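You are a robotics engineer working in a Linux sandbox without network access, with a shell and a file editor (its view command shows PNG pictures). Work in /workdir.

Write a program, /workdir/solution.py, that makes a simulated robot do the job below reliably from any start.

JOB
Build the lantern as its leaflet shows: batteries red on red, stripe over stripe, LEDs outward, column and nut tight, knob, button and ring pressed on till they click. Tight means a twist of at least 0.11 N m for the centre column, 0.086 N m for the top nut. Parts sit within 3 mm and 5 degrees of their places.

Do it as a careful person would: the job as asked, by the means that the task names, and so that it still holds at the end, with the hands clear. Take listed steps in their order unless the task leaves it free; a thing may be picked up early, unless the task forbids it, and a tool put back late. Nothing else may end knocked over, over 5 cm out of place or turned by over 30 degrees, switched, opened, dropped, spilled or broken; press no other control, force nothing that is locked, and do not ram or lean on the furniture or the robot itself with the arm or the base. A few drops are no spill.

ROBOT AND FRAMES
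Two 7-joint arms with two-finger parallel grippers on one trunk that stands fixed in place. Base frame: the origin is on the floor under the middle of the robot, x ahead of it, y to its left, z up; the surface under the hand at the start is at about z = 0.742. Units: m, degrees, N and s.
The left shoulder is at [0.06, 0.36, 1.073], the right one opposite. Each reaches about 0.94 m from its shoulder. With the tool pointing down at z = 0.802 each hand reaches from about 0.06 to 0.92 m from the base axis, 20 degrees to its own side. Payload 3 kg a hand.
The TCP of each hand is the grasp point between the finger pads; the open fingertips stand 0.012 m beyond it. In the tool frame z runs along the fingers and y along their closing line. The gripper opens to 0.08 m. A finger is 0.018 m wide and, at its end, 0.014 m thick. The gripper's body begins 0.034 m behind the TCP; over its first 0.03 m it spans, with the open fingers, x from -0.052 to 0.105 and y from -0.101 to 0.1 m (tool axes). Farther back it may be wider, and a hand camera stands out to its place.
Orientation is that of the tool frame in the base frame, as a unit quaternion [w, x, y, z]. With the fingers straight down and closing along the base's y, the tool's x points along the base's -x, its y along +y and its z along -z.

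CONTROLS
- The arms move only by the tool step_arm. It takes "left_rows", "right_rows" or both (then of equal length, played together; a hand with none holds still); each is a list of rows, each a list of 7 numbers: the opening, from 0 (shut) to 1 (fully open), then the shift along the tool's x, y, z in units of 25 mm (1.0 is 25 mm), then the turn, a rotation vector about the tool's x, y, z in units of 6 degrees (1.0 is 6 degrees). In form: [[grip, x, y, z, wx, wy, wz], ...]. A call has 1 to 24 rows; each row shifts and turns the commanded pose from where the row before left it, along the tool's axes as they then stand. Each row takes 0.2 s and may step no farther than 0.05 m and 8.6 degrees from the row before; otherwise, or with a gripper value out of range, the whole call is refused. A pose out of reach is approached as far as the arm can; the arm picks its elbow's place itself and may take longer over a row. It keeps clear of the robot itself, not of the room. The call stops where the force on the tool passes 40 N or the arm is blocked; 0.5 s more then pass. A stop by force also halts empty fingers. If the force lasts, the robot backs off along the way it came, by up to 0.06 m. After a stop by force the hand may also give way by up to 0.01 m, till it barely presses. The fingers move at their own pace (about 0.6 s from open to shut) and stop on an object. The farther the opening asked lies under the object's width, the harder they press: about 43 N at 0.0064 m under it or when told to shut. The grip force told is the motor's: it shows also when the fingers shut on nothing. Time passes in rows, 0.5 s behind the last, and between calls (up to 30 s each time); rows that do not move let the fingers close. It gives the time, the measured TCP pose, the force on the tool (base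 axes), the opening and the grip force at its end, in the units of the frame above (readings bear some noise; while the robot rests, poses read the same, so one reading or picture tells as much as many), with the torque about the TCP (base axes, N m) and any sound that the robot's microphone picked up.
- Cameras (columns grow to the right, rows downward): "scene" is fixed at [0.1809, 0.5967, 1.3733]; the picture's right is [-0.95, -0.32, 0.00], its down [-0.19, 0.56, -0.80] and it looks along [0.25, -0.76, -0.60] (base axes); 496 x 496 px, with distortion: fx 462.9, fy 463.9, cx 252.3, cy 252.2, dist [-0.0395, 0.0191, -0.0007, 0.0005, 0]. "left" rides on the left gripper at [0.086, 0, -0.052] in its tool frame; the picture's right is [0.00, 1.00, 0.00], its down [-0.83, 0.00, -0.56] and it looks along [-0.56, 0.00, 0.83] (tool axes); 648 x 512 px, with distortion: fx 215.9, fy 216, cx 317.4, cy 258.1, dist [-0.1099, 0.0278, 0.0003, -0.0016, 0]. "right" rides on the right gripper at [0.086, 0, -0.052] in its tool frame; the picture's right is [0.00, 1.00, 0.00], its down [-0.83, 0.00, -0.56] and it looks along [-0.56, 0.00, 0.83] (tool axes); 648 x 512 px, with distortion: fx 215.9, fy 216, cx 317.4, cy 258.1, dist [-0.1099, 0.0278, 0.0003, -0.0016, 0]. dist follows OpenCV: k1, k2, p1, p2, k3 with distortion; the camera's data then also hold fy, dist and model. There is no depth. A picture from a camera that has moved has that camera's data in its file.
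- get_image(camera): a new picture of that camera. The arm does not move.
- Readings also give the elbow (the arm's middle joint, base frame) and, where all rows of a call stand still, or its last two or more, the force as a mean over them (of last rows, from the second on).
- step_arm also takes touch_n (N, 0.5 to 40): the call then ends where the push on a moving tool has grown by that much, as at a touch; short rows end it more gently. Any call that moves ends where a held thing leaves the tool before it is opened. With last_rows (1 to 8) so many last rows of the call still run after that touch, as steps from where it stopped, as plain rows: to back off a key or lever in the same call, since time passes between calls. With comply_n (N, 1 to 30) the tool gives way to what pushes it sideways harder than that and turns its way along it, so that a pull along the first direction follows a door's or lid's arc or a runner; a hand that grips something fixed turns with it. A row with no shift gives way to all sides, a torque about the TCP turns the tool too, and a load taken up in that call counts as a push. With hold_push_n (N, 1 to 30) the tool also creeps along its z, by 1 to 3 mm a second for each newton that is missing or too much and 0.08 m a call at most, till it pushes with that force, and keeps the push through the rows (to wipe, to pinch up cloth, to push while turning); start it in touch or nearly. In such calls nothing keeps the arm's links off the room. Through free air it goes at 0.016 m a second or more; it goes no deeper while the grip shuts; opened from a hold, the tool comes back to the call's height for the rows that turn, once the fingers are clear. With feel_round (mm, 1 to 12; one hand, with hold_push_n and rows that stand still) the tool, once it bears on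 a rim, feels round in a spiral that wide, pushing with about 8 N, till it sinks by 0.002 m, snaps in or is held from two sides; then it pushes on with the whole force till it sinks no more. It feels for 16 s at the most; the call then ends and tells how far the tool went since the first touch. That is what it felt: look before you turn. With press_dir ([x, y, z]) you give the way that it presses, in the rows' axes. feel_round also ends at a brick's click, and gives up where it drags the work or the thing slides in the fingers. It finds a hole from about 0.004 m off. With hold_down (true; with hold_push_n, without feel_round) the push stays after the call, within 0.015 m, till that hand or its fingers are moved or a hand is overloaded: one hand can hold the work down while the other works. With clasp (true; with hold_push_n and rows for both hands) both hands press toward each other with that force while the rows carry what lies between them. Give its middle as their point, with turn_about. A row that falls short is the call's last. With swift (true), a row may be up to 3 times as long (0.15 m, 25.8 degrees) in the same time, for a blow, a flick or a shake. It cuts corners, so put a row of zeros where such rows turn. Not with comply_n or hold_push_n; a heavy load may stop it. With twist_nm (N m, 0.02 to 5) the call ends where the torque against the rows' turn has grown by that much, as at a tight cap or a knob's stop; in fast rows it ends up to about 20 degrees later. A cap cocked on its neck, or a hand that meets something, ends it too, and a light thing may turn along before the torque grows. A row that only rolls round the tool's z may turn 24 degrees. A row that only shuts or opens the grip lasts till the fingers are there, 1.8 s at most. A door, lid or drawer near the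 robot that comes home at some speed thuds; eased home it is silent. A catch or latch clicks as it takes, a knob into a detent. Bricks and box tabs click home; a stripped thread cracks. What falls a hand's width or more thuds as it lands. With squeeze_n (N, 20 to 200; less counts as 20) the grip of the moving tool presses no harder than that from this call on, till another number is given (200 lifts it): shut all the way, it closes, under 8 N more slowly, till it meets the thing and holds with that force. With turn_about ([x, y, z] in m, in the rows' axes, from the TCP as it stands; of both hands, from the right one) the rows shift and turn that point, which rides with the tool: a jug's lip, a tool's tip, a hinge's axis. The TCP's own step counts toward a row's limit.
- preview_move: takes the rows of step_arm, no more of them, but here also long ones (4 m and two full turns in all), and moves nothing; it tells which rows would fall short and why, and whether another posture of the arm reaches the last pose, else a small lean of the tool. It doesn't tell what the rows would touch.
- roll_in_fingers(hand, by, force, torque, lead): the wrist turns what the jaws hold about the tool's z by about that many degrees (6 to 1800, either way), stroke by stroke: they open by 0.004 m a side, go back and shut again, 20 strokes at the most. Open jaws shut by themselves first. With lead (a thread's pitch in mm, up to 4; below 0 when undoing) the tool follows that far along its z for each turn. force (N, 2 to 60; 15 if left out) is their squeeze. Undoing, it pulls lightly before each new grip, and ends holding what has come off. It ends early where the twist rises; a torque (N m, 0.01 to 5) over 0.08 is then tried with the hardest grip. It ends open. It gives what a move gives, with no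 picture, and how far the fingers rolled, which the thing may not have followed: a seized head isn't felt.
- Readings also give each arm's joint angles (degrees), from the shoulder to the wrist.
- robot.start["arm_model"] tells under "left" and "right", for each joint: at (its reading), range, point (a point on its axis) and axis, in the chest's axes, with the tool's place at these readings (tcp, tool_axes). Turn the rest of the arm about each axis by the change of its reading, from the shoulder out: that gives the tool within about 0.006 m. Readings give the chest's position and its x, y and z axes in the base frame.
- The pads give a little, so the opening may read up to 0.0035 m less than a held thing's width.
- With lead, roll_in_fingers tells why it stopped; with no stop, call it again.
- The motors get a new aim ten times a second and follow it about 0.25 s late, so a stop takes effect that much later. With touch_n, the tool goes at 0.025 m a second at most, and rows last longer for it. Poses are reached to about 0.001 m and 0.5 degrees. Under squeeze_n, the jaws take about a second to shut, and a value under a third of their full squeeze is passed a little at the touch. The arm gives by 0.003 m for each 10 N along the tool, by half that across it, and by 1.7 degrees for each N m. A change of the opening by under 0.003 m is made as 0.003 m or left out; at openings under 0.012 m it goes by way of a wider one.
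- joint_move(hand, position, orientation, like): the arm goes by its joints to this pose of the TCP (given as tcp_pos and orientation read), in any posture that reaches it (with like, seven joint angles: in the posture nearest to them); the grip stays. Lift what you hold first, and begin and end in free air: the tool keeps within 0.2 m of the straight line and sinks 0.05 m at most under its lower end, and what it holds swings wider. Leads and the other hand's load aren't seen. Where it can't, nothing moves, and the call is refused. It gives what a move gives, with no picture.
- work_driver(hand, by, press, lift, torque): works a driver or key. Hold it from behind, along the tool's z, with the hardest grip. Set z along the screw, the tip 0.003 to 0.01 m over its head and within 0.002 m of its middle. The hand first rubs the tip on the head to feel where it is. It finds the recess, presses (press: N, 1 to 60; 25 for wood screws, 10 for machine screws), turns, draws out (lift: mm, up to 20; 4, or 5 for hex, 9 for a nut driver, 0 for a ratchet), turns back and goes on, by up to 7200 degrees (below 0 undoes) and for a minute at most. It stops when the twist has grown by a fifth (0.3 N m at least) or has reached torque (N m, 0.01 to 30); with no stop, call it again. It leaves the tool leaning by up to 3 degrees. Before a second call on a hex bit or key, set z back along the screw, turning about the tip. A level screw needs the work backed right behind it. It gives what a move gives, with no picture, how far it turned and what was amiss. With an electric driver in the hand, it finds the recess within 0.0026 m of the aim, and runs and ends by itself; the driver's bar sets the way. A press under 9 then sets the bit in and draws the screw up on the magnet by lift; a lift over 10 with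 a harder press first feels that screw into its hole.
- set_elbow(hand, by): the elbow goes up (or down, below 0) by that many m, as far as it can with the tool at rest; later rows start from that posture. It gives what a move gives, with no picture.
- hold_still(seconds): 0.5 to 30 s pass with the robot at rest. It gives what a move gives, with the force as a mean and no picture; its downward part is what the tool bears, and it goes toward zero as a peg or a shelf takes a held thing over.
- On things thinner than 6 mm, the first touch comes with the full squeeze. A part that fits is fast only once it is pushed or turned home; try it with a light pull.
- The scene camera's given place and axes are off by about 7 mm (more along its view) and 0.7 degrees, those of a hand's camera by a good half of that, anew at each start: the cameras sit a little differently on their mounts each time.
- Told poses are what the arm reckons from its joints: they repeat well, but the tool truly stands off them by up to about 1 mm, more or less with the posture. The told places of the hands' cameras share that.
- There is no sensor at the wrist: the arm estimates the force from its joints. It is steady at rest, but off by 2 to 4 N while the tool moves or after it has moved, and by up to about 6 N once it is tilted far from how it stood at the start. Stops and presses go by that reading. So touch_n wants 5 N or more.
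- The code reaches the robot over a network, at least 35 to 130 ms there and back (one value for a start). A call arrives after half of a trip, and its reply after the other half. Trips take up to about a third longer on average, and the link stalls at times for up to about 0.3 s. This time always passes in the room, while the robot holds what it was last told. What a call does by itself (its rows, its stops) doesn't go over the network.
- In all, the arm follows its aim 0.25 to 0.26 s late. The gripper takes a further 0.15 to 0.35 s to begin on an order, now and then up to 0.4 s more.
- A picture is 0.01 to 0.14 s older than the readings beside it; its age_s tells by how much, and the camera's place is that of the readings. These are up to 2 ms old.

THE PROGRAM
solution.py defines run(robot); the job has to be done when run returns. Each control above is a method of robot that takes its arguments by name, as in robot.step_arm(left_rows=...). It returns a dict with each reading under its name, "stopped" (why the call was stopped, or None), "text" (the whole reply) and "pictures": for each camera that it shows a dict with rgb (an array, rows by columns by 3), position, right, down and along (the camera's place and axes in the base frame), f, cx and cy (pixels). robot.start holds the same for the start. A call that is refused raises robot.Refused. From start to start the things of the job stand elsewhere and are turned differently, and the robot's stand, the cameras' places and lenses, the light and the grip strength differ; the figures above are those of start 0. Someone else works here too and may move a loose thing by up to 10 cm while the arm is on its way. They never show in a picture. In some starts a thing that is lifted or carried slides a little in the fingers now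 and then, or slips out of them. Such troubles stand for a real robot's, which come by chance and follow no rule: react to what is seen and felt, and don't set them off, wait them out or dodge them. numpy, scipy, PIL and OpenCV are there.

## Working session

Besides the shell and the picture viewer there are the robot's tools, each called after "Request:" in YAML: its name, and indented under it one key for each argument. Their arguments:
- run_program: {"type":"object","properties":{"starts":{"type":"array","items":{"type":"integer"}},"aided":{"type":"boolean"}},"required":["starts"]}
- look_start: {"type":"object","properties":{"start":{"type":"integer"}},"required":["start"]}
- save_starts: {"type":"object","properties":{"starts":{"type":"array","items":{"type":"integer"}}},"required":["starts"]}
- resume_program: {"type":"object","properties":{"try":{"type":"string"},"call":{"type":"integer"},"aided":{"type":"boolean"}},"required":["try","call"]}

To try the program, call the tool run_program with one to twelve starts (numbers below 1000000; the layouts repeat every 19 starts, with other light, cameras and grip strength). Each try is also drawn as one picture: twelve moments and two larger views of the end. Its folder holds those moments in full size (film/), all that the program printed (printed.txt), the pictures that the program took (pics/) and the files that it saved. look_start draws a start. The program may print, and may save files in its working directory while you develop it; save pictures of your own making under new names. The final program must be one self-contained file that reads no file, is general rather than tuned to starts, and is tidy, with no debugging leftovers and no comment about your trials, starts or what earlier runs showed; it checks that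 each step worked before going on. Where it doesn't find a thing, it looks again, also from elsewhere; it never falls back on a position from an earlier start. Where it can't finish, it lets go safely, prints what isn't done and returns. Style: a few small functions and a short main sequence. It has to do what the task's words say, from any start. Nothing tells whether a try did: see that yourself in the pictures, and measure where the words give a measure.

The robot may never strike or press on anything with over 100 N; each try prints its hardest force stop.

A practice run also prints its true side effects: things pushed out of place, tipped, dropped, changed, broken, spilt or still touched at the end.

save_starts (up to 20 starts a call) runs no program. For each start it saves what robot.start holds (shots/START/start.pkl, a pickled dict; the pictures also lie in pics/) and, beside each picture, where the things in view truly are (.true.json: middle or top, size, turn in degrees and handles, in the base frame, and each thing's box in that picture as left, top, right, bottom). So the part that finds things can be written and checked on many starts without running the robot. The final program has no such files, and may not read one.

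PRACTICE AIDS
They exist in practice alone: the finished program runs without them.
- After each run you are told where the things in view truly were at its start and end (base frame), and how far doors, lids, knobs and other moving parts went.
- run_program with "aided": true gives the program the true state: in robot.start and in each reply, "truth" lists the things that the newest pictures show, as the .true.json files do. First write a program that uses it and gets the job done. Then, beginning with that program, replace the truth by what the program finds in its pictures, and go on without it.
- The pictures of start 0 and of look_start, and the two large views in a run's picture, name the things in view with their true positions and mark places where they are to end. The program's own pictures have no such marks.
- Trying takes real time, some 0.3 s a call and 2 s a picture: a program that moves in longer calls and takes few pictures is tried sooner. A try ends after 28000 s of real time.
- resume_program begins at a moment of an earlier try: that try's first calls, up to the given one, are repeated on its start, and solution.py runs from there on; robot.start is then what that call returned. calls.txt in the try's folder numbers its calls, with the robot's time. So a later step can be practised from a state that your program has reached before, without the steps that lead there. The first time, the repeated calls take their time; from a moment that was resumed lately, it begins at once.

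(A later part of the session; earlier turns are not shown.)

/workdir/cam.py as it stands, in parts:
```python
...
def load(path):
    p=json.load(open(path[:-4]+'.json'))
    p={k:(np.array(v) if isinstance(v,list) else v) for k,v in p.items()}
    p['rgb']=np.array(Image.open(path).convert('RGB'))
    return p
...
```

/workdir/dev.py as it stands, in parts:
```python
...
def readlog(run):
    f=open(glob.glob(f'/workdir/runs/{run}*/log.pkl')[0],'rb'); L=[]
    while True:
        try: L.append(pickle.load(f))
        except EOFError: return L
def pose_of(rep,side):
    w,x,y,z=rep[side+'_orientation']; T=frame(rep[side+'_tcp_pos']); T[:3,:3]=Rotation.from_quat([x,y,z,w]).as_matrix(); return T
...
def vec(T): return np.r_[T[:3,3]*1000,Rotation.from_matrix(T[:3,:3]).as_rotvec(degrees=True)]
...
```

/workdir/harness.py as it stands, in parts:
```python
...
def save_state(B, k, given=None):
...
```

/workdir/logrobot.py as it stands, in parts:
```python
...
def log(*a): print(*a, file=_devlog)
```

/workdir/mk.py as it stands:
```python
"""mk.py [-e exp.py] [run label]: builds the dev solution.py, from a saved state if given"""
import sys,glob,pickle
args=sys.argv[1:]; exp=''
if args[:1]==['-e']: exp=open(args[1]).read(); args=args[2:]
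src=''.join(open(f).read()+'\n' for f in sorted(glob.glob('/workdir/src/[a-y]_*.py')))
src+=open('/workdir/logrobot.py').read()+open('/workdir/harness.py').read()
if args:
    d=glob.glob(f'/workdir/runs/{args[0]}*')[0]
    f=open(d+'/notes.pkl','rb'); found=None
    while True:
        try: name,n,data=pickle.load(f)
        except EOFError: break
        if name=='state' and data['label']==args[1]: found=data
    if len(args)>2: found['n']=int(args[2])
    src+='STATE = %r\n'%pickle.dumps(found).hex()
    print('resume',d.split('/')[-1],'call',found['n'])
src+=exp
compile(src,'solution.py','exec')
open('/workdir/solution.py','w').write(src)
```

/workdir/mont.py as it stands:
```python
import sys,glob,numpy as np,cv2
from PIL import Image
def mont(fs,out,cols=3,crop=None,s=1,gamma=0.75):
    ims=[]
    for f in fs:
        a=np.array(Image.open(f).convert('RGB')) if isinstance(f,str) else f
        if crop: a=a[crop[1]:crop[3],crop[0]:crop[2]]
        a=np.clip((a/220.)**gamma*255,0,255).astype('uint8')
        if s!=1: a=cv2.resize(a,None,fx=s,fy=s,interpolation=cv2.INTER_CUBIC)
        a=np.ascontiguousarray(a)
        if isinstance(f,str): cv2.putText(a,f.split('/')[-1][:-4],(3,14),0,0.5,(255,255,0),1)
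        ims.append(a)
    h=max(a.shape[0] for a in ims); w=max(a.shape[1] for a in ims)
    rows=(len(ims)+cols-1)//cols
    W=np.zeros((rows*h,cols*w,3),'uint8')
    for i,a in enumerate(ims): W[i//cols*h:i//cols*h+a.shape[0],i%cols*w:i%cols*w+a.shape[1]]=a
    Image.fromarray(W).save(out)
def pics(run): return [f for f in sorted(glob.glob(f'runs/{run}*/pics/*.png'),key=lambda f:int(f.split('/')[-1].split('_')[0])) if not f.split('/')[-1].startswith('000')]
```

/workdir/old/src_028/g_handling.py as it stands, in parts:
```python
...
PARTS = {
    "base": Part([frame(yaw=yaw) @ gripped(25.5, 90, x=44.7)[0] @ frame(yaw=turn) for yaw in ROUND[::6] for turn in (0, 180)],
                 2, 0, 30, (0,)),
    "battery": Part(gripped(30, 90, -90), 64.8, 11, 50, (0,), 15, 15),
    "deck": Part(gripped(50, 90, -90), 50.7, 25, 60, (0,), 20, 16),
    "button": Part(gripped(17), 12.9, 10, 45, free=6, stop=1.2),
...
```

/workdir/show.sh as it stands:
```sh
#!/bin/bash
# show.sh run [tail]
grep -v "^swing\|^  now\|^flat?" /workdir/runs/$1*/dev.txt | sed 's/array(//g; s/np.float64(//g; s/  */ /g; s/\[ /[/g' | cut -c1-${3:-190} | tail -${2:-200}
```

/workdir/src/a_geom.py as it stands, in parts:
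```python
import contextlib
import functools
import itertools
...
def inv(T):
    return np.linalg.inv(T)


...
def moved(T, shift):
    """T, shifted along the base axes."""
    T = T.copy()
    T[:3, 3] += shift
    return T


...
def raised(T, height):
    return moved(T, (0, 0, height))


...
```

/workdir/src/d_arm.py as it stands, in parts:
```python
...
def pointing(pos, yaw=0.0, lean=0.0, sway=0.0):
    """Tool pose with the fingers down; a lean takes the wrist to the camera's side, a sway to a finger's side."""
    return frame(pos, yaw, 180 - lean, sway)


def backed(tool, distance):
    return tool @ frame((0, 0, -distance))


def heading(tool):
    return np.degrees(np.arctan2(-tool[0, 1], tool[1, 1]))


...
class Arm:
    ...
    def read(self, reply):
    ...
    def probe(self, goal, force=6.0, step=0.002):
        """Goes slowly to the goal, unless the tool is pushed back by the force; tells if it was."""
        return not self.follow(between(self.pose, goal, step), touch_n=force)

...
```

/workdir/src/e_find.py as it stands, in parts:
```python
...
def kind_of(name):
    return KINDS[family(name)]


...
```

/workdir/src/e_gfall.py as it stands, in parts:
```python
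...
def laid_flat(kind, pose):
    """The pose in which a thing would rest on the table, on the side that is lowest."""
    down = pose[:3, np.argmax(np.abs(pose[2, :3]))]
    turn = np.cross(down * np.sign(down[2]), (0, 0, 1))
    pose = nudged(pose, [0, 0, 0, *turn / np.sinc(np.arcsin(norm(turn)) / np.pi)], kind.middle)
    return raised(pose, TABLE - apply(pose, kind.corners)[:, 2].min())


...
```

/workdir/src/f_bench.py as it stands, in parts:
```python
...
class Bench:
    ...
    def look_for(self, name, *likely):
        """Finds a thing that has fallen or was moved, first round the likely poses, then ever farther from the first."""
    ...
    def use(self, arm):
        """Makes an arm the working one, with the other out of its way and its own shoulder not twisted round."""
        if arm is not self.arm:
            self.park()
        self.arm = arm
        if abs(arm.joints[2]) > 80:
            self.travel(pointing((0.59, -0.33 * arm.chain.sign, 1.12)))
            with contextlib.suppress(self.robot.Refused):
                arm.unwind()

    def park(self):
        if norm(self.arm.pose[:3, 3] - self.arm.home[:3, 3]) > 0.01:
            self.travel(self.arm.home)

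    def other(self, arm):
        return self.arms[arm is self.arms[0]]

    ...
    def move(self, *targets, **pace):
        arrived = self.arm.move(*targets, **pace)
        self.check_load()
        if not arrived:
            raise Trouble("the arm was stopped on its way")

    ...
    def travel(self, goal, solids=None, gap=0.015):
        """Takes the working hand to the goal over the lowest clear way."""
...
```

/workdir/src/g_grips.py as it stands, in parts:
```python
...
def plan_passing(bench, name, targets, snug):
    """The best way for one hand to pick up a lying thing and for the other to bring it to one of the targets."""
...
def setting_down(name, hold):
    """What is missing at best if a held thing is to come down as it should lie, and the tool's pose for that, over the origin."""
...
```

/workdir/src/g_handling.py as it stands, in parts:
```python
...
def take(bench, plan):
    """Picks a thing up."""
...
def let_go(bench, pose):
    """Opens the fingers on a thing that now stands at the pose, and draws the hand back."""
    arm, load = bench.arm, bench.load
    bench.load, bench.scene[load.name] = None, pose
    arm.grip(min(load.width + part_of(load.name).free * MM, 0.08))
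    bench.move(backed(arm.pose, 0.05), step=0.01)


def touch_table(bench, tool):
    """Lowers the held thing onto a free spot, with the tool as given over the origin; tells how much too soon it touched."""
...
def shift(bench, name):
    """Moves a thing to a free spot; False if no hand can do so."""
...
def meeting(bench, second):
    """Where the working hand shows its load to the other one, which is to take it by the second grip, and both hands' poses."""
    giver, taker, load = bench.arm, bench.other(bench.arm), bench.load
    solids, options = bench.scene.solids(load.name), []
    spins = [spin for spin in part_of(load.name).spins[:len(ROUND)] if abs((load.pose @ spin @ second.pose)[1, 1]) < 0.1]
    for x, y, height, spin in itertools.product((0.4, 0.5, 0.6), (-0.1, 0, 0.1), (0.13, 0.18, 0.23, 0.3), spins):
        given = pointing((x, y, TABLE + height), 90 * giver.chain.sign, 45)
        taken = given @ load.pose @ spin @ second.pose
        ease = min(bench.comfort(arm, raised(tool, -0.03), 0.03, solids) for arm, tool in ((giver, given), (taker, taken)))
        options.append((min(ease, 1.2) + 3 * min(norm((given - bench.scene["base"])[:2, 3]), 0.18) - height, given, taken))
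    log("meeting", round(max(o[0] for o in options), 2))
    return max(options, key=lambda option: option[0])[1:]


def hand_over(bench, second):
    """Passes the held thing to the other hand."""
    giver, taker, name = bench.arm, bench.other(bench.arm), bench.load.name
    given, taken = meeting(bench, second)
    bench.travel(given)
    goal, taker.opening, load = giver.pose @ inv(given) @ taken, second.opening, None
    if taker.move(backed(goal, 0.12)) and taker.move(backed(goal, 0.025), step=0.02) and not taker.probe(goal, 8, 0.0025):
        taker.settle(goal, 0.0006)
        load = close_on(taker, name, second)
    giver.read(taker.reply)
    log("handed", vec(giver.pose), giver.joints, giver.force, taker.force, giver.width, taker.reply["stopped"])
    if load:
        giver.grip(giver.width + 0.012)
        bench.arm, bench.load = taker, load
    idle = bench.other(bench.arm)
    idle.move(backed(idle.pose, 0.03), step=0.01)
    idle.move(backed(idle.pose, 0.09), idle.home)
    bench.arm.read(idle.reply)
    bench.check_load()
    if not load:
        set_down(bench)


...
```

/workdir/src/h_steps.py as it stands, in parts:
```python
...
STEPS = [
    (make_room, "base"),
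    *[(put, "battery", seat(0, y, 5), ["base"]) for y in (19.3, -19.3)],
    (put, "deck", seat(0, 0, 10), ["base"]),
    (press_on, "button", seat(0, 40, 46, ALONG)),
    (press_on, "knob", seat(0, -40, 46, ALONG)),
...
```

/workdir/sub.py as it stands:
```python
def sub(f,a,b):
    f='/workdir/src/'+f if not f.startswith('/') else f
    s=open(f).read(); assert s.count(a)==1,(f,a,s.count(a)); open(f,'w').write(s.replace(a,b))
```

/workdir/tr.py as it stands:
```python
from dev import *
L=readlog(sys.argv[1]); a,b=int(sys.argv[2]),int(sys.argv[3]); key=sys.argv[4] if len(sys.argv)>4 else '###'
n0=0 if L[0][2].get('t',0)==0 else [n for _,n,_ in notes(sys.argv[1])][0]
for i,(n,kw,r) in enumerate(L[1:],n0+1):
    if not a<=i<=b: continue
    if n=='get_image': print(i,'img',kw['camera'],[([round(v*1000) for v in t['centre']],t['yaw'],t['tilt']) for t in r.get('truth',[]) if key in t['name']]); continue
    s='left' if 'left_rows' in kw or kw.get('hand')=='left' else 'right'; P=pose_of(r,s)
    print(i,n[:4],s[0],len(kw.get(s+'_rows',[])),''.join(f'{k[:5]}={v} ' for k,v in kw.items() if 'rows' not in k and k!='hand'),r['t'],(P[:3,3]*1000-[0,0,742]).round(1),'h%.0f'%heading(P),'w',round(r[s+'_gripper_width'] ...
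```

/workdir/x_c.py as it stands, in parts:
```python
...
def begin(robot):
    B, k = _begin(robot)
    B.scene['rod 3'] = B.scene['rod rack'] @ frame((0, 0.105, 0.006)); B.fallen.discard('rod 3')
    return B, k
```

```bash
cd /workdir && grep "handed" runs/035*/dev.txt | cut -c130-420; python3 - <<'E'
from dev import *
L=readlog('035')
idx=[i for i,(n,kw,r) in enumerate(L) if 'left the tool' in (r.get('stopped') or '')]
print([i+587 for i in idx], [i+587 for i,(n,kw,r) in enumerate(L) if 'blocked' in (r.get('stopped') or '')])
E
sed -i 's/n0=0 if .*/n0=[n for _,n,_ in notes(sys.argv[1])][0] if L[0][2].get("t",1)>0 else 0/' tr.py; python3 tr.py 035 936 957 | cut -c1-170
```

```text
9 -1.7  0. ] 0.013 stopped in row 17 (right hand): the arm was blocked (forearm on something outside); the commanded pose is now the measured one
9 -2.3 -0.9] 0.013 stopped in row 19 (right hand): the arm was blocked (forearm on something outside); the commanded pose is now the measured one
6 -2.3  1.4] 0.013 stopped in row 21 (right hand): the arm was blocked; the commanded pose is now the measured one
[799, 825, 888] [709, 742, 743, 773, 774, 775]
936 step r 3  1849.0 [ 613.6 -186.7  129.6] h-53 w 24.0 0.1 F [-1.6, 0.2, -1.9]  
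937 img right []
938 step r 18  1853.3 [ 611.9 -186.4  130.1] h62 w 24.0 0.0 F [-0.5, 0.2, -2.6]  
939 step r 3  1854.4 [ 612.6 -187.1  130.2] h62 w 24.0 0.0 F [-0.1, 0.2, -1.4]  
940 img right []
941 step r 18  1858.7 [ 612.8 -187.4  130.1] h177 w 24.0 0.0 F [-1.7, -0.6, -0.2]  
942 step r 3  1859.9 [ 612.9 -185.6  130. ] h177 w 24.0 0.0 F [-1.3, 0.6, -2.1]  
943 img right []
944 step r 21  1869.8 [ 636.2 -167.8  129.6] h38 w 24.0 0.1 F [-0.6, -1.3, -1.3]  
945 step r 4  1871.2 [ 635.7 -168.1   62.4] h38 w 24.0 0.2 F [-0.7, 0.7, -1.7]  
946 step r 4  1872.5 [ 637.  -167.9   36.8] h38 w 24.0 0.1 F [1.1, -0.3, -1.8]  
947 step r 9 touch=8  1874.5 [ 636.8 -167.9   26.4] h38 w 24.0 0.2 F [-0.4, -1.9, -1.2] stopped in row 7 (right hand): the force on the tool changed by as much as  
948 step r 5  1876.1 [ 636.  -168.3   51.8] h38 w 24.0 0.1 F [-2.5, 0.8, -1.2]  
949 step r 16  1879.9 [ 613.  -185.9  129.6] h-53 w 24.0 0.0 F [-1.3, 1.1, -2.2]  
950 step r 3  1881.0 [ 612.9 -185.9  130.9] h-52 w 24.0 0.0 F [-1.1, 0.2, -2.6]  
951 img right []
952 step r 18  1885.3 [ 613.5 -186.   130. ] h62 w 24.0 0.0 F [-1.8, -0.2, -1.9]  
953 step r 3  1886.5 [ 612.1 -186.2  130.1] h62 w 24.0 0.0 F [-1.6, 0.0, -3.4]  
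954 img right []
955 step r 18  1890.8 [ 612.2 -186.7  130.1] h178 w 24.0 0.1 F [-0.5, -0.9, -1.5]  
956 step r 3  1891.9 [ 613.  -186.1  130. ] h178 w 24.0 0.0 F [-1.6, -1.5, -2.0]  
957 img right []
```

```bash
cd /workdir && python3 - <<'E'
from mont import *
mont(pics('035')[-4:-1],'tmp/m.png',3,crop=(150,100,500,420),s=1.3)
E
```

```text
(no output)
```

View /workdir/tmp/m.png

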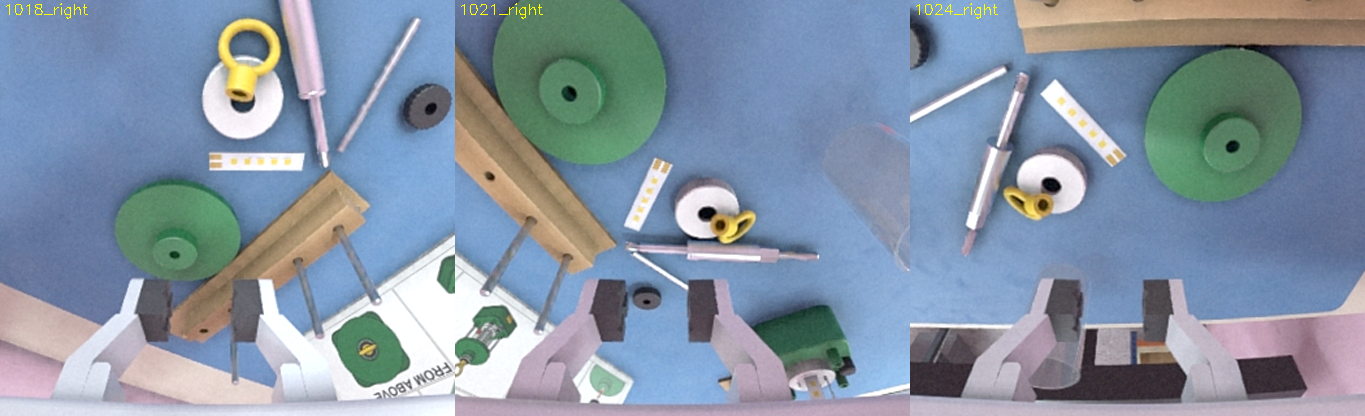

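```bash
cd /workdir && python3 tr.py 035 703 712 | cut -c1-190; python3 tr.py 035 792 799 | cut -c1-170;  python3 tr.py 035 818 825 | cut -c1-170; python3 tr.py 035 884 888 | cut -c1-170; python3 - <<'E'
from dev import *
L=readlog('035')
for i in (709,742,743,773,774,775):
    n,kw,r=L[i-587]; print(i,np.array(r['right_tcp_pos']),vec(pose_of(r,'right'))[3:],r['right_joint angles'],r['right_elbow'])
print([l for l in L[709-587][2]['text'].split('\n') if not l.startswith(('left','right_','truth','chest'))])
E
```

```text
703 step l 3  1331.2 [534.1 299.7  13. ] h0 w 23.8 0.1 F [-0.3, 1.6, 1.5]  
704 step l 1 squee=200  1332.3 [534.1 299.7  13. ] h0 w 13.0 26.8 F [-0.2, 1.4, 1.6]  
705 step l 8  1334.5 [534.2 299.9  63.4] h0 w 13.0 27.1 F [0.9, 1.6, 0.0]  
706 step l 23  1339.9 [400.6  99.2 299.4] h-90 w 13.0 27.4 F [2.2, 1.9, -0.3]  
707 set_ l 0 by=0.2  1340.9 [400.6  99.1 299.1] h-90 w 13.0 27.3 F [2.8, 1.8, -0.5]  
708 step l 3  1342.1 [399.9  99.8 300.3] h-90 w 13.0 26.9 F [3.0, 2.4, -1.1]  
709 step r 24  1346.0 [ 408.1 -180.4  510.7] h97 w 20.0 0.0 F [-1.9, -1.7, 0.0] stopped in row 17 (right hand): the arm was blocked (forearm on something o 
710 step r 5  1347.6 [ 396.  -180.3  537.3] h97 w 20.0 0.1 F [-1.2, -0.5, 0.4]  
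711 step r 21  1352.3 [ 420.3 -371.7  638.2] h0 w 20.0 0.0 F [-0.4, -0.4, -2.2]  
712 step l 20  1357.0 [533.9 300.6 132. ] h-0 w 13.0 26.8 F [1.6, 1.0, -0.8]  
792 step l 4  1538.0 [534.4 300.3  36.8] h-0 w 24.8 0.1 F [0.4, 2.6, 0.3]  
793 step l 9 touch=8  1540.4 [535.4 300.6  16.1] h-0 w 24.8 0.1 F [1.4, 2.8, 0.3]  
794 step l 3  1541.6 [534.6 300.1  16.1] h-0 w 24.8 0.0 F [0.5, 2.4, 0.3]  
795 step l 9 touch=6.0  1543.6 [534.1 299.7  12.8] h-0 w 24.8 0.0 F [0.9, 2.5, 1.2] stopped in row 7 (left hand): the force on the tool changed by as much as w 
796 step l 3  1544.7 [535.  300.3  13. ] h-0 w 24.8 0.0 F [1.3, 1.0, -0.2]  
797 step l 1 squee=200  1545.9 [535.  300.4  13. ] h-0 w 13.0 26.9 F [0.8, 1.2, -0.1]  
798 step l 8  1548.1 [534.4 300.7  63. ] h-0 w 13.0 27.1 F [2.6, 1.0, 0.8]  
799 step l 23  1552.0 [436.1 155.7 261.2] h-65 w 0.0 21.0 F [2.1, 3.1, -0.3] stopped in row 17 (left hand): the held thing left the tool; the commanded  thud
818 step r 9 touch=8  1595.2 [413.1 141.1  16.2] h-133 w 24.0 0.1 F [0.1, 0.2, -0.7]  
819 step r 3  1596.3 [413.  141.2  16.3] h-133 w 24.0 0.0 F [0.1, 0.2, -0.7]  
820 step r 9 touch=6.0  1598.2 [412.8 141.4  12.5] h-133 w 24.0 0.1 F [-1.4, -1.9, -1.3] stopped in row 7 (right hand): the force on the tool changed by as much as  
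821 step r 3  1599.4 [413.6 142.1  12.5] h-133 w 24.0 0.1 F [-1.1, -0.5, -1.1]  
822 step r 3  1600.5 [412.6 141.2  12.6] h-133 w 24.0 0.0 F [-0.9, 0.8, -1.2]  
823 step r 1 squee=200  1601.7 [412.5 141.2  12.6] h-133 w 13.0 27.1 F [-0.9, 0.8, -1.2]  
824 step r 8  1603.8 [413.1 141.3  62.8] h-133 w 13.0 26.5 F [-0.7, -0.9, -2.5]  
825 step r 24  1608.9 [550.9 -37.  263.7] h126 w 0.0 20.9 F [-0.3, 0.6, -1.7] stopped in row 22 (right hand): the held thing left the tool; the commanded thud
884 step r 9 touch=6.0  1734.6 [ 535.8 -361.3   12.5] h-0 w 24.8 0.1 F [-1.0, -0.5, -2.3] stopped in row 7 (right hand): the force on the tool changed by as much as  
885 step r 3  1735.8 [ 534.3 -361.1   12.5] h-0 w 24.8 0.0 F [0.0, -1.4, -2.5]  
886 step r 1 squee=200  1737.0 [ 534.3 -361.    12.7] h-0 w 13.0 26.4 F [-0.5, -2.0, -1.5]  
887 step r 8  1739.1 [ 534.  -360.8   62.4] h-0 w 13.0 27.1 F [-2.6, -2.1, -2.6]  
888 step r 23  1743.4 [ 585.7 -156.9  270.3] h71 w 0.0 20.9 F [-2.7, -1.1, 0.1] stopped in row 18 (right hand): the held thing left the tool; the commanded thud
709 [ 0.41 -0.18  1.25] [-120.08  106.61  -23.49] [49.4, -44.6, -12.2, 137.4, -23.7, 67.2, -52.1] [-0.0342, -0.4961, 1.3549]
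742 [ 0.41 -0.16  1.24] [-126.01   95.97  -22.41] [49.5, -44.8, -12.3, 140.2, -21.8, 61.5, -59.8] [-0.034, -0.4969, 1.3539]
743 [ 0.4  -0.17  1.26] [-126.4    95.98  -22.61] [45.7, -45.3, -8.2, 137.6, -18.1, 64.8, -62.4] [-0.048, -0.488, 1.3529]
773 [ 0.41 -0.13  1.22] [-133.04   74.89  -20.22] [49.6, -44.7, -12.8, 145.6, -16.6, 49.2, -75.6] [-0.033, -0.4969, 1.3542]
774 [ 0.4  -0.13  1.23] [-133.48   75.05  -20.27] [46.2, -45.0, -9.6, 145.1, -13.3, 50.6, -78.0] [-0.045, -0.489, 1.354]
775 [ 0.39 -0.14  1.25] [-133.47   75.05  -20.42] [46.3, -47.4, -8.8, 142.9, -12.7, 55.1, -78.1] [-0.0541, -0.4969, 1.347]
['t: 1346.0', "right joints allow a turn about the tool's z of: [240.0, -180.0]", 'the right forearm leant on something, up to 13 N', 'stops so far: 1', 'stopped in row 17 (right hand): the arm was blocked (forearm on something outside); the commanded pose is now the measured one']
```

```bash
cd /workdir && python3 - <<'E'
from sub import sub
sub('f_bench.py','pointing((0.59, -0.33 * arm.chain.sign, 1.12))','pointing((0.62, -0.33 * arm.chain.sign, 1.12))')
sub('g_handling.py','itertools.product((0.4, 0.5, 0.6), (-0.1, 0, 0.1), (0.13, 0.18, 0.23, 0.3), spins)','itertools.product((0.5, 0.56, 0.62), (-0.1, 0, 0.1), (0.13, 0.18, 0.23, 0.3), spins)')
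sub('g_handling.py','''    goal, taker.opening, load = giver.pose @ inv(given) @ taken, second.opening, None
    if taker.move(backed(goal, 0.12)) and taker.move(backed(goal, 0.025), step=0.02) and not taker.probe(goal, 8, 0.0025):
''','''    goal, taker.opening, load = giver.pose @ inv(given) @ taken, second.opening, None
    helper = copy.copy(bench)
    helper.arm, helper.load = taker, None
    helper.travel(backed(goal, 0.12))
    if taker.move(backed(goal, 0.025), step=0.02) and not taker.probe(goal, 8, 0.0025):
''')
sub('g_handling.py','''    idle = bench.other(bench.arm)
    idle.move(backed(idle.pose, 0.03), step=0.01)
    idle.move(backed(idle.pose, 0.09), idle.home)
    bench.arm.read(idle.reply)
''','''    idle = helper.arm = bench.other(bench.arm)
    idle.move(backed(idle.pose, 0.03), backed(idle.pose, 0.12), step=0.015)
    helper.park()
    bench.arm.read(idle.reply)
''')
sub('a_geom.py','import functools','import copy\nimport functools')
E
cat > x_d.py <<'E'
def true_board(B):
    for _ in range(2):
        rep = B.robot.get_image(camera=B.arm.side)
        T = [t for t in rep['truth'] if t['name'] == 'led board' and t['tilt'] > 45]
        if T: return T[0]
_close = close_on
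MODE = [0, 200]
def close_on(arm, name, grip):
    if MODE[0]:
        arm.probe(raised(arm.pose, -0.003), step=0.001)
        arm.move(raised(arm.pose, -0.001))
    PARTS['board'].squeeze = MODE[1]
    return _close(arm, name, grip)
def run(robot):
    B, k = begin(robot); name = 'board 3'
    for f in (push, shift):
        try: f(B, name)
        except Lost as l: B.look_for(name, *l.likely or [B.scene[name]])
    save_state(B, k, 'free')
    targets = [B.scene['base'] @ p for p in STEPS[6][2]]
    for i in range(18):
        MODE[:] = [(0, 200), (1, 200), (1, 20)][i % 3]
        try:
            plan = plan_passing(B, name, targets, [])
            if plan.worth < 0.3: shift(B, name)
            take(B, plan); home = B.arm.pose
            given = moved(pointing(home[:3, 3], heading(home) - 60, 45), (-0.02, -0.03, 0.2))
            B.travel(given); B.move(raised(given, -0.05)); B.travel(home)
            log('SURVIVED', MODE)
            touch_table(B, setting_down(name, B.load.pose)[1]); pose = B.arm.pose @ B.load.pose
            let_go(B, laid_flat(kind_of(name), pose))
        except Lost as l:
            log('lost', MODE, l); B.look_for(name, *l.likely or [B.scene[name]])
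E
python3 mk.py -e x_d.py 034_start39 knob 587
```

```text
resume 034_start39 call 587
```

Request:
resume_program:
  try: "034_start39"
  call: 587
  aided: true

```text
start 39: the program ran to its end; ended at 1910 s after 413 calls; force stops 0; side effects: none; picture: runs/036_start39/film.png
truly, at the start (base frame, m): lantern base middle [0.658, 0.023, 0.752], turned -101.0 degrees; battery middle [0.507, 0.183, 0.759], turned -114.0 degrees; battery middle [0.533, 0.0, 0.759], turned -86.0 degrees; lantern deck middle [0.782, 0.249, 0.768], turned -69.0 degrees; led board middle [0.691, 0.318, 0.783], turned -90.0 degrees; led board middle [0.689, 0.276, 0.783], turned -90.0 degrees; led board middle [0.689, 0.234, 0.783], turned -90.0 degrees; led board middle [0.689, 0.192, 0.783], turned -90.0 degrees; guard rod middle [0.715, -0.16, 0.794], turned -90.0 degrees; guard rod middle [0.715, -0.202, 0.794], turned -90.0 degrees; guard rod middle [0.715, -0.244, 0.794], turned -90.0 degrees; guard rod middle [0.715, -0.286, 0.794], turned -90.0 degrees; board retainer middle [0.598, -0.129, 0.749], turned 92.0 degrees; clear globe middle [0.518, -0.262, 0.788], turned 2.0 degrees; lantern hood middle [0.633, -0.259, 0.756], turned 89.0 degrees; dimmer knob middle [0.443, 0.107, 0.749], turned 150.0 degrees
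truly, at the end (base frame, m): lantern base middle [0.577, 0.104, 0.752], turned -87.0 degrees; lantern deck middle [0.576, 0.104, 0.778], turned -87.0 degrees; led board middle [0.69, 0.318, 0.783], turned -90.0 degrees; led board middle [0.689, 0.276, 0.783], turned -90.0 degrees; led board middle [0.539, 0.3, 0.743], turned -90.0 degrees; led board middle [0.692, 0.192, 0.783], turned -90.0 degrees; guard rod middle [0.715, -0.16, 0.794], turned -92.0 degrees; guard rod middle [0.715, -0.202, 0.794], turned -90.0 degrees; guard rod middle [0.667, -0.077, 0.745], turned -162.0 degrees; guard rod middle [0.715, -0.286, 0.794], turned -90.0 degrees; board retainer middle [0.601, -0.136, 0.749], turned 93.0 degrees; clear globe middle [0.526, -0.083, 0.771], turned 44.0 degrees; lantern hood middle [0.633, -0.259, 0.756], turned 89.0 degrees; dimmer knob middle [0.536, 0.102, 0.795], turned 119.0 degrees; switch button middle [0.616, 0.106, 0.795], turned 56.0 degrees; centre column middle [0.605, -0.086, 0.75], turned -123.0 degrees
```

```bash
cd /workdir; ./show.sh 036 200 120 | grep  "gripped\|SURV\|lost\|LOST\|floor"
```

```text
floor [-0.12 -0.32 -0.79] [-2.2 1.3 4.3]
lost [0, 200] the board 3 was missed by the fingers
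lost [1, 200] the board 3 was missed by the fingers
lost [1, 20] the board 3 was missed by the fingers
lost [0, 200] the board 3 was missed by the fingers
lost [1, 200] the board 3 was missed by the fingers
lost [1, 20] the board 3 was missed by the fingers
floor [-0.78 0.87 1.2 ] [3.3 0.2 1. ]
gripped board 3 left 13.0 [709.7 129.7 755.2 90.99 155.18 -0.18] [22.6 50.6 -3.5 90.7 4.6 38.7 -44. ] 1402.3
SURVIVED [0, 200]
floor [0.16 0.1 1. ] [0.7 2.5 0.6]
gripped board 3 left 13.0 [536.1 300.4 754.8 -0.18 -179.66 -0. ] [22.7 28.6 -12. 137.5 21.7 15.8 -9. ] 1448.3
SURVIVED [1, 200]
floor [-0.25 -0.04 1. ] [2. 2. 0.7]
gripped board 3 left 13.2 [534.9 299.8 754.8 0.54 180. 0. ] [24.5 28.7 -13.2 137.7 24.4 15.5 -11. ] 1489.5
SURVIVED [1, 20]
floor [0.55 -0.5 0.9 ] [0.5 1.2 1.3]
gripped board 3 left 13.0 [535.8 299.6 754.8 0. 180. 0. ] [20.4 28.3 -10. 138. 18.6 14.9 -6.4] 1532.1
SURVIVED [0, 200]
floor [-0.21 0.5 1. ] [0.1 1.7 -0.5]
gripped board 3 left 13.0 [536.1 299.2 754.8 0. 179.89 0. ] [24.8 28.8 -13.4 137.5 24.7 15.5 -10.8] 1575.3
SURVIVED [1, 200]
floor [0.21 -0.5 0.8 ] [-0.5 2.2 -0.5]
gripped board 3 left 13.2 [535.8 299.7 754.9 0. 180. 0. ] [23.8 28.7 -12.7 137.7 23.3 15.4 -9.9] 1622.2
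SURVIVED [1, 20]
floor [0.17 -0.03 0.8 ] [1.3 -0.4 1.3]
gripped board 3 left 13.0 [535.9 299.1 754.8 0. 179.43 0. ] [17. 27.9 -7.2 138.5 14. 13.6 -3. ] 1664.3
SURVIVED [0, 200]
floor [-0.29 0.16 0.9 ] [-0.3 1.6 -0.1]
gripped board 3 left 13.0 [535.3 299.9 754.8 0.18 179.66 0. ] [22.7 28.5 -11.7 138. 22.1 14.8 -9.1] 1710.1
SURVIVED [1, 200]
floor [-0.65 -0.18 0.8 ] [1.2 1.7 0.5]
gripped board 3 left 13.2 [535.8 300.4 754.7 0.18 -180. -0. ] [25.8 29. -14.3 137.4 26.1 15.9 -11.9] 1754.6
SURVIVED [1, 20]
floor [0.15 -0.22 1. ] [1.1 2.4 2.3]
gripped board 3 left 13.0 [536. 299.9 755.1 0.54 180. -0.36] [24.1 28.7 -13. 137.5 24.2 15.7 -11.1] 1796.5
SURVIVED [0, 200]
floor [-0.03 -0.14 0.9 ] [0.1 2. 0.4]
gripped board 3 left 13.0 [536.6 299.6 754.7 -0.18 179.89 0. ] [16. 28. -6.6 138.2 12.7 14.3 -2.1] 1841.5
SURVIVED [1, 200]
floor [-0.13 0.22 0.8 ] [1.8 1.7 0.6]
gripped board 3 left 13.2 [536.7 299.5 755. -0.36 -179.88 -0.18] [19.3 28.2 -9.2 137.8 16.5 15. -5. ] 1883.0
SURVIVED [1, 20]
```

```bash
cd /workdir && ls && wc -l src/*.py && cat show.sh && cat mk.py
```

```text
ba.py
build.sh
cam.py
cover.py
detect_show.py
detect_test.py
dev.py
eval_small.py
fall_test.py
fallen.py
ft2.py
harness.py
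layouts.py
lib0.py
logrobot.py
mk.py
mont.py
offcase.py
offplan.py
old
ortho.py
pics
rect.py
runs
shots
show.sh
solution.py
src
start0
sub.py
t.py
tmp
tr.py
trace.py
x_1.py
x_all.py
x_b.py
x_c.py
x_d.py
x_drop.py
x_look.py
x_ring.py
   73 src/a_geom.py
  187 src/b_vision.py
   90 src/c_parts.py
  223 src/d_arm.py
  145 src/e_find.py
  102 src/e_gfall.py
  195 src/f_bench.py
  226 src/g_grips.py
  272 src/g_handling.py
  157 src/h_steps.py
   15 src/i_main.py
 1685 total
#!/bin/bash
# show.sh run [tail]
grep -v "^swing\|^  now\|^flat?" /workdir/runs/$1*/dev.txt | sed 's/array(//g; s/np.float64(//g; s/  */ /g; s/\[ /[/g' | cut -c1-${3:-190} | tail -${2:-200}
"""mk.py [-e exp.py] [run label]: builds the dev solution.py, from a saved state if given"""
import sys,glob,pickle
args=sys.argv[1:]; exp=''
if args[:1]==['-e']: exp=open(args[1]).read(); args=args[2:]
src=''.join(open(f).read()+'\n' for f in sorted(glob.glob('/workdir/src/[a-y]_*.py')))
src+=open('/workdir/logrobot.py').read()+open('/workdir/harness.py').read()
if args:
    d=glob.glob(f'/workdir/runs/{args[0]}*')[0]
    f=open(d+'/notes.pkl','rb'); found=None
    while True:
        try: name,n,data=pickle.load(f)
        except EOFError: break
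        if name=='state' and data['label']==args[1]: found=data
    if len(args)>2: found['n']=int(args[2])
    src+='STATE = %r\n'%pickle.dumps(found).hex()
    print('resume',d.split('/')[-1],'call',found['n'])
src+=exp
compile(src,'solution.py','exec')
open('/workdir/solution.py','w').write(src)
```

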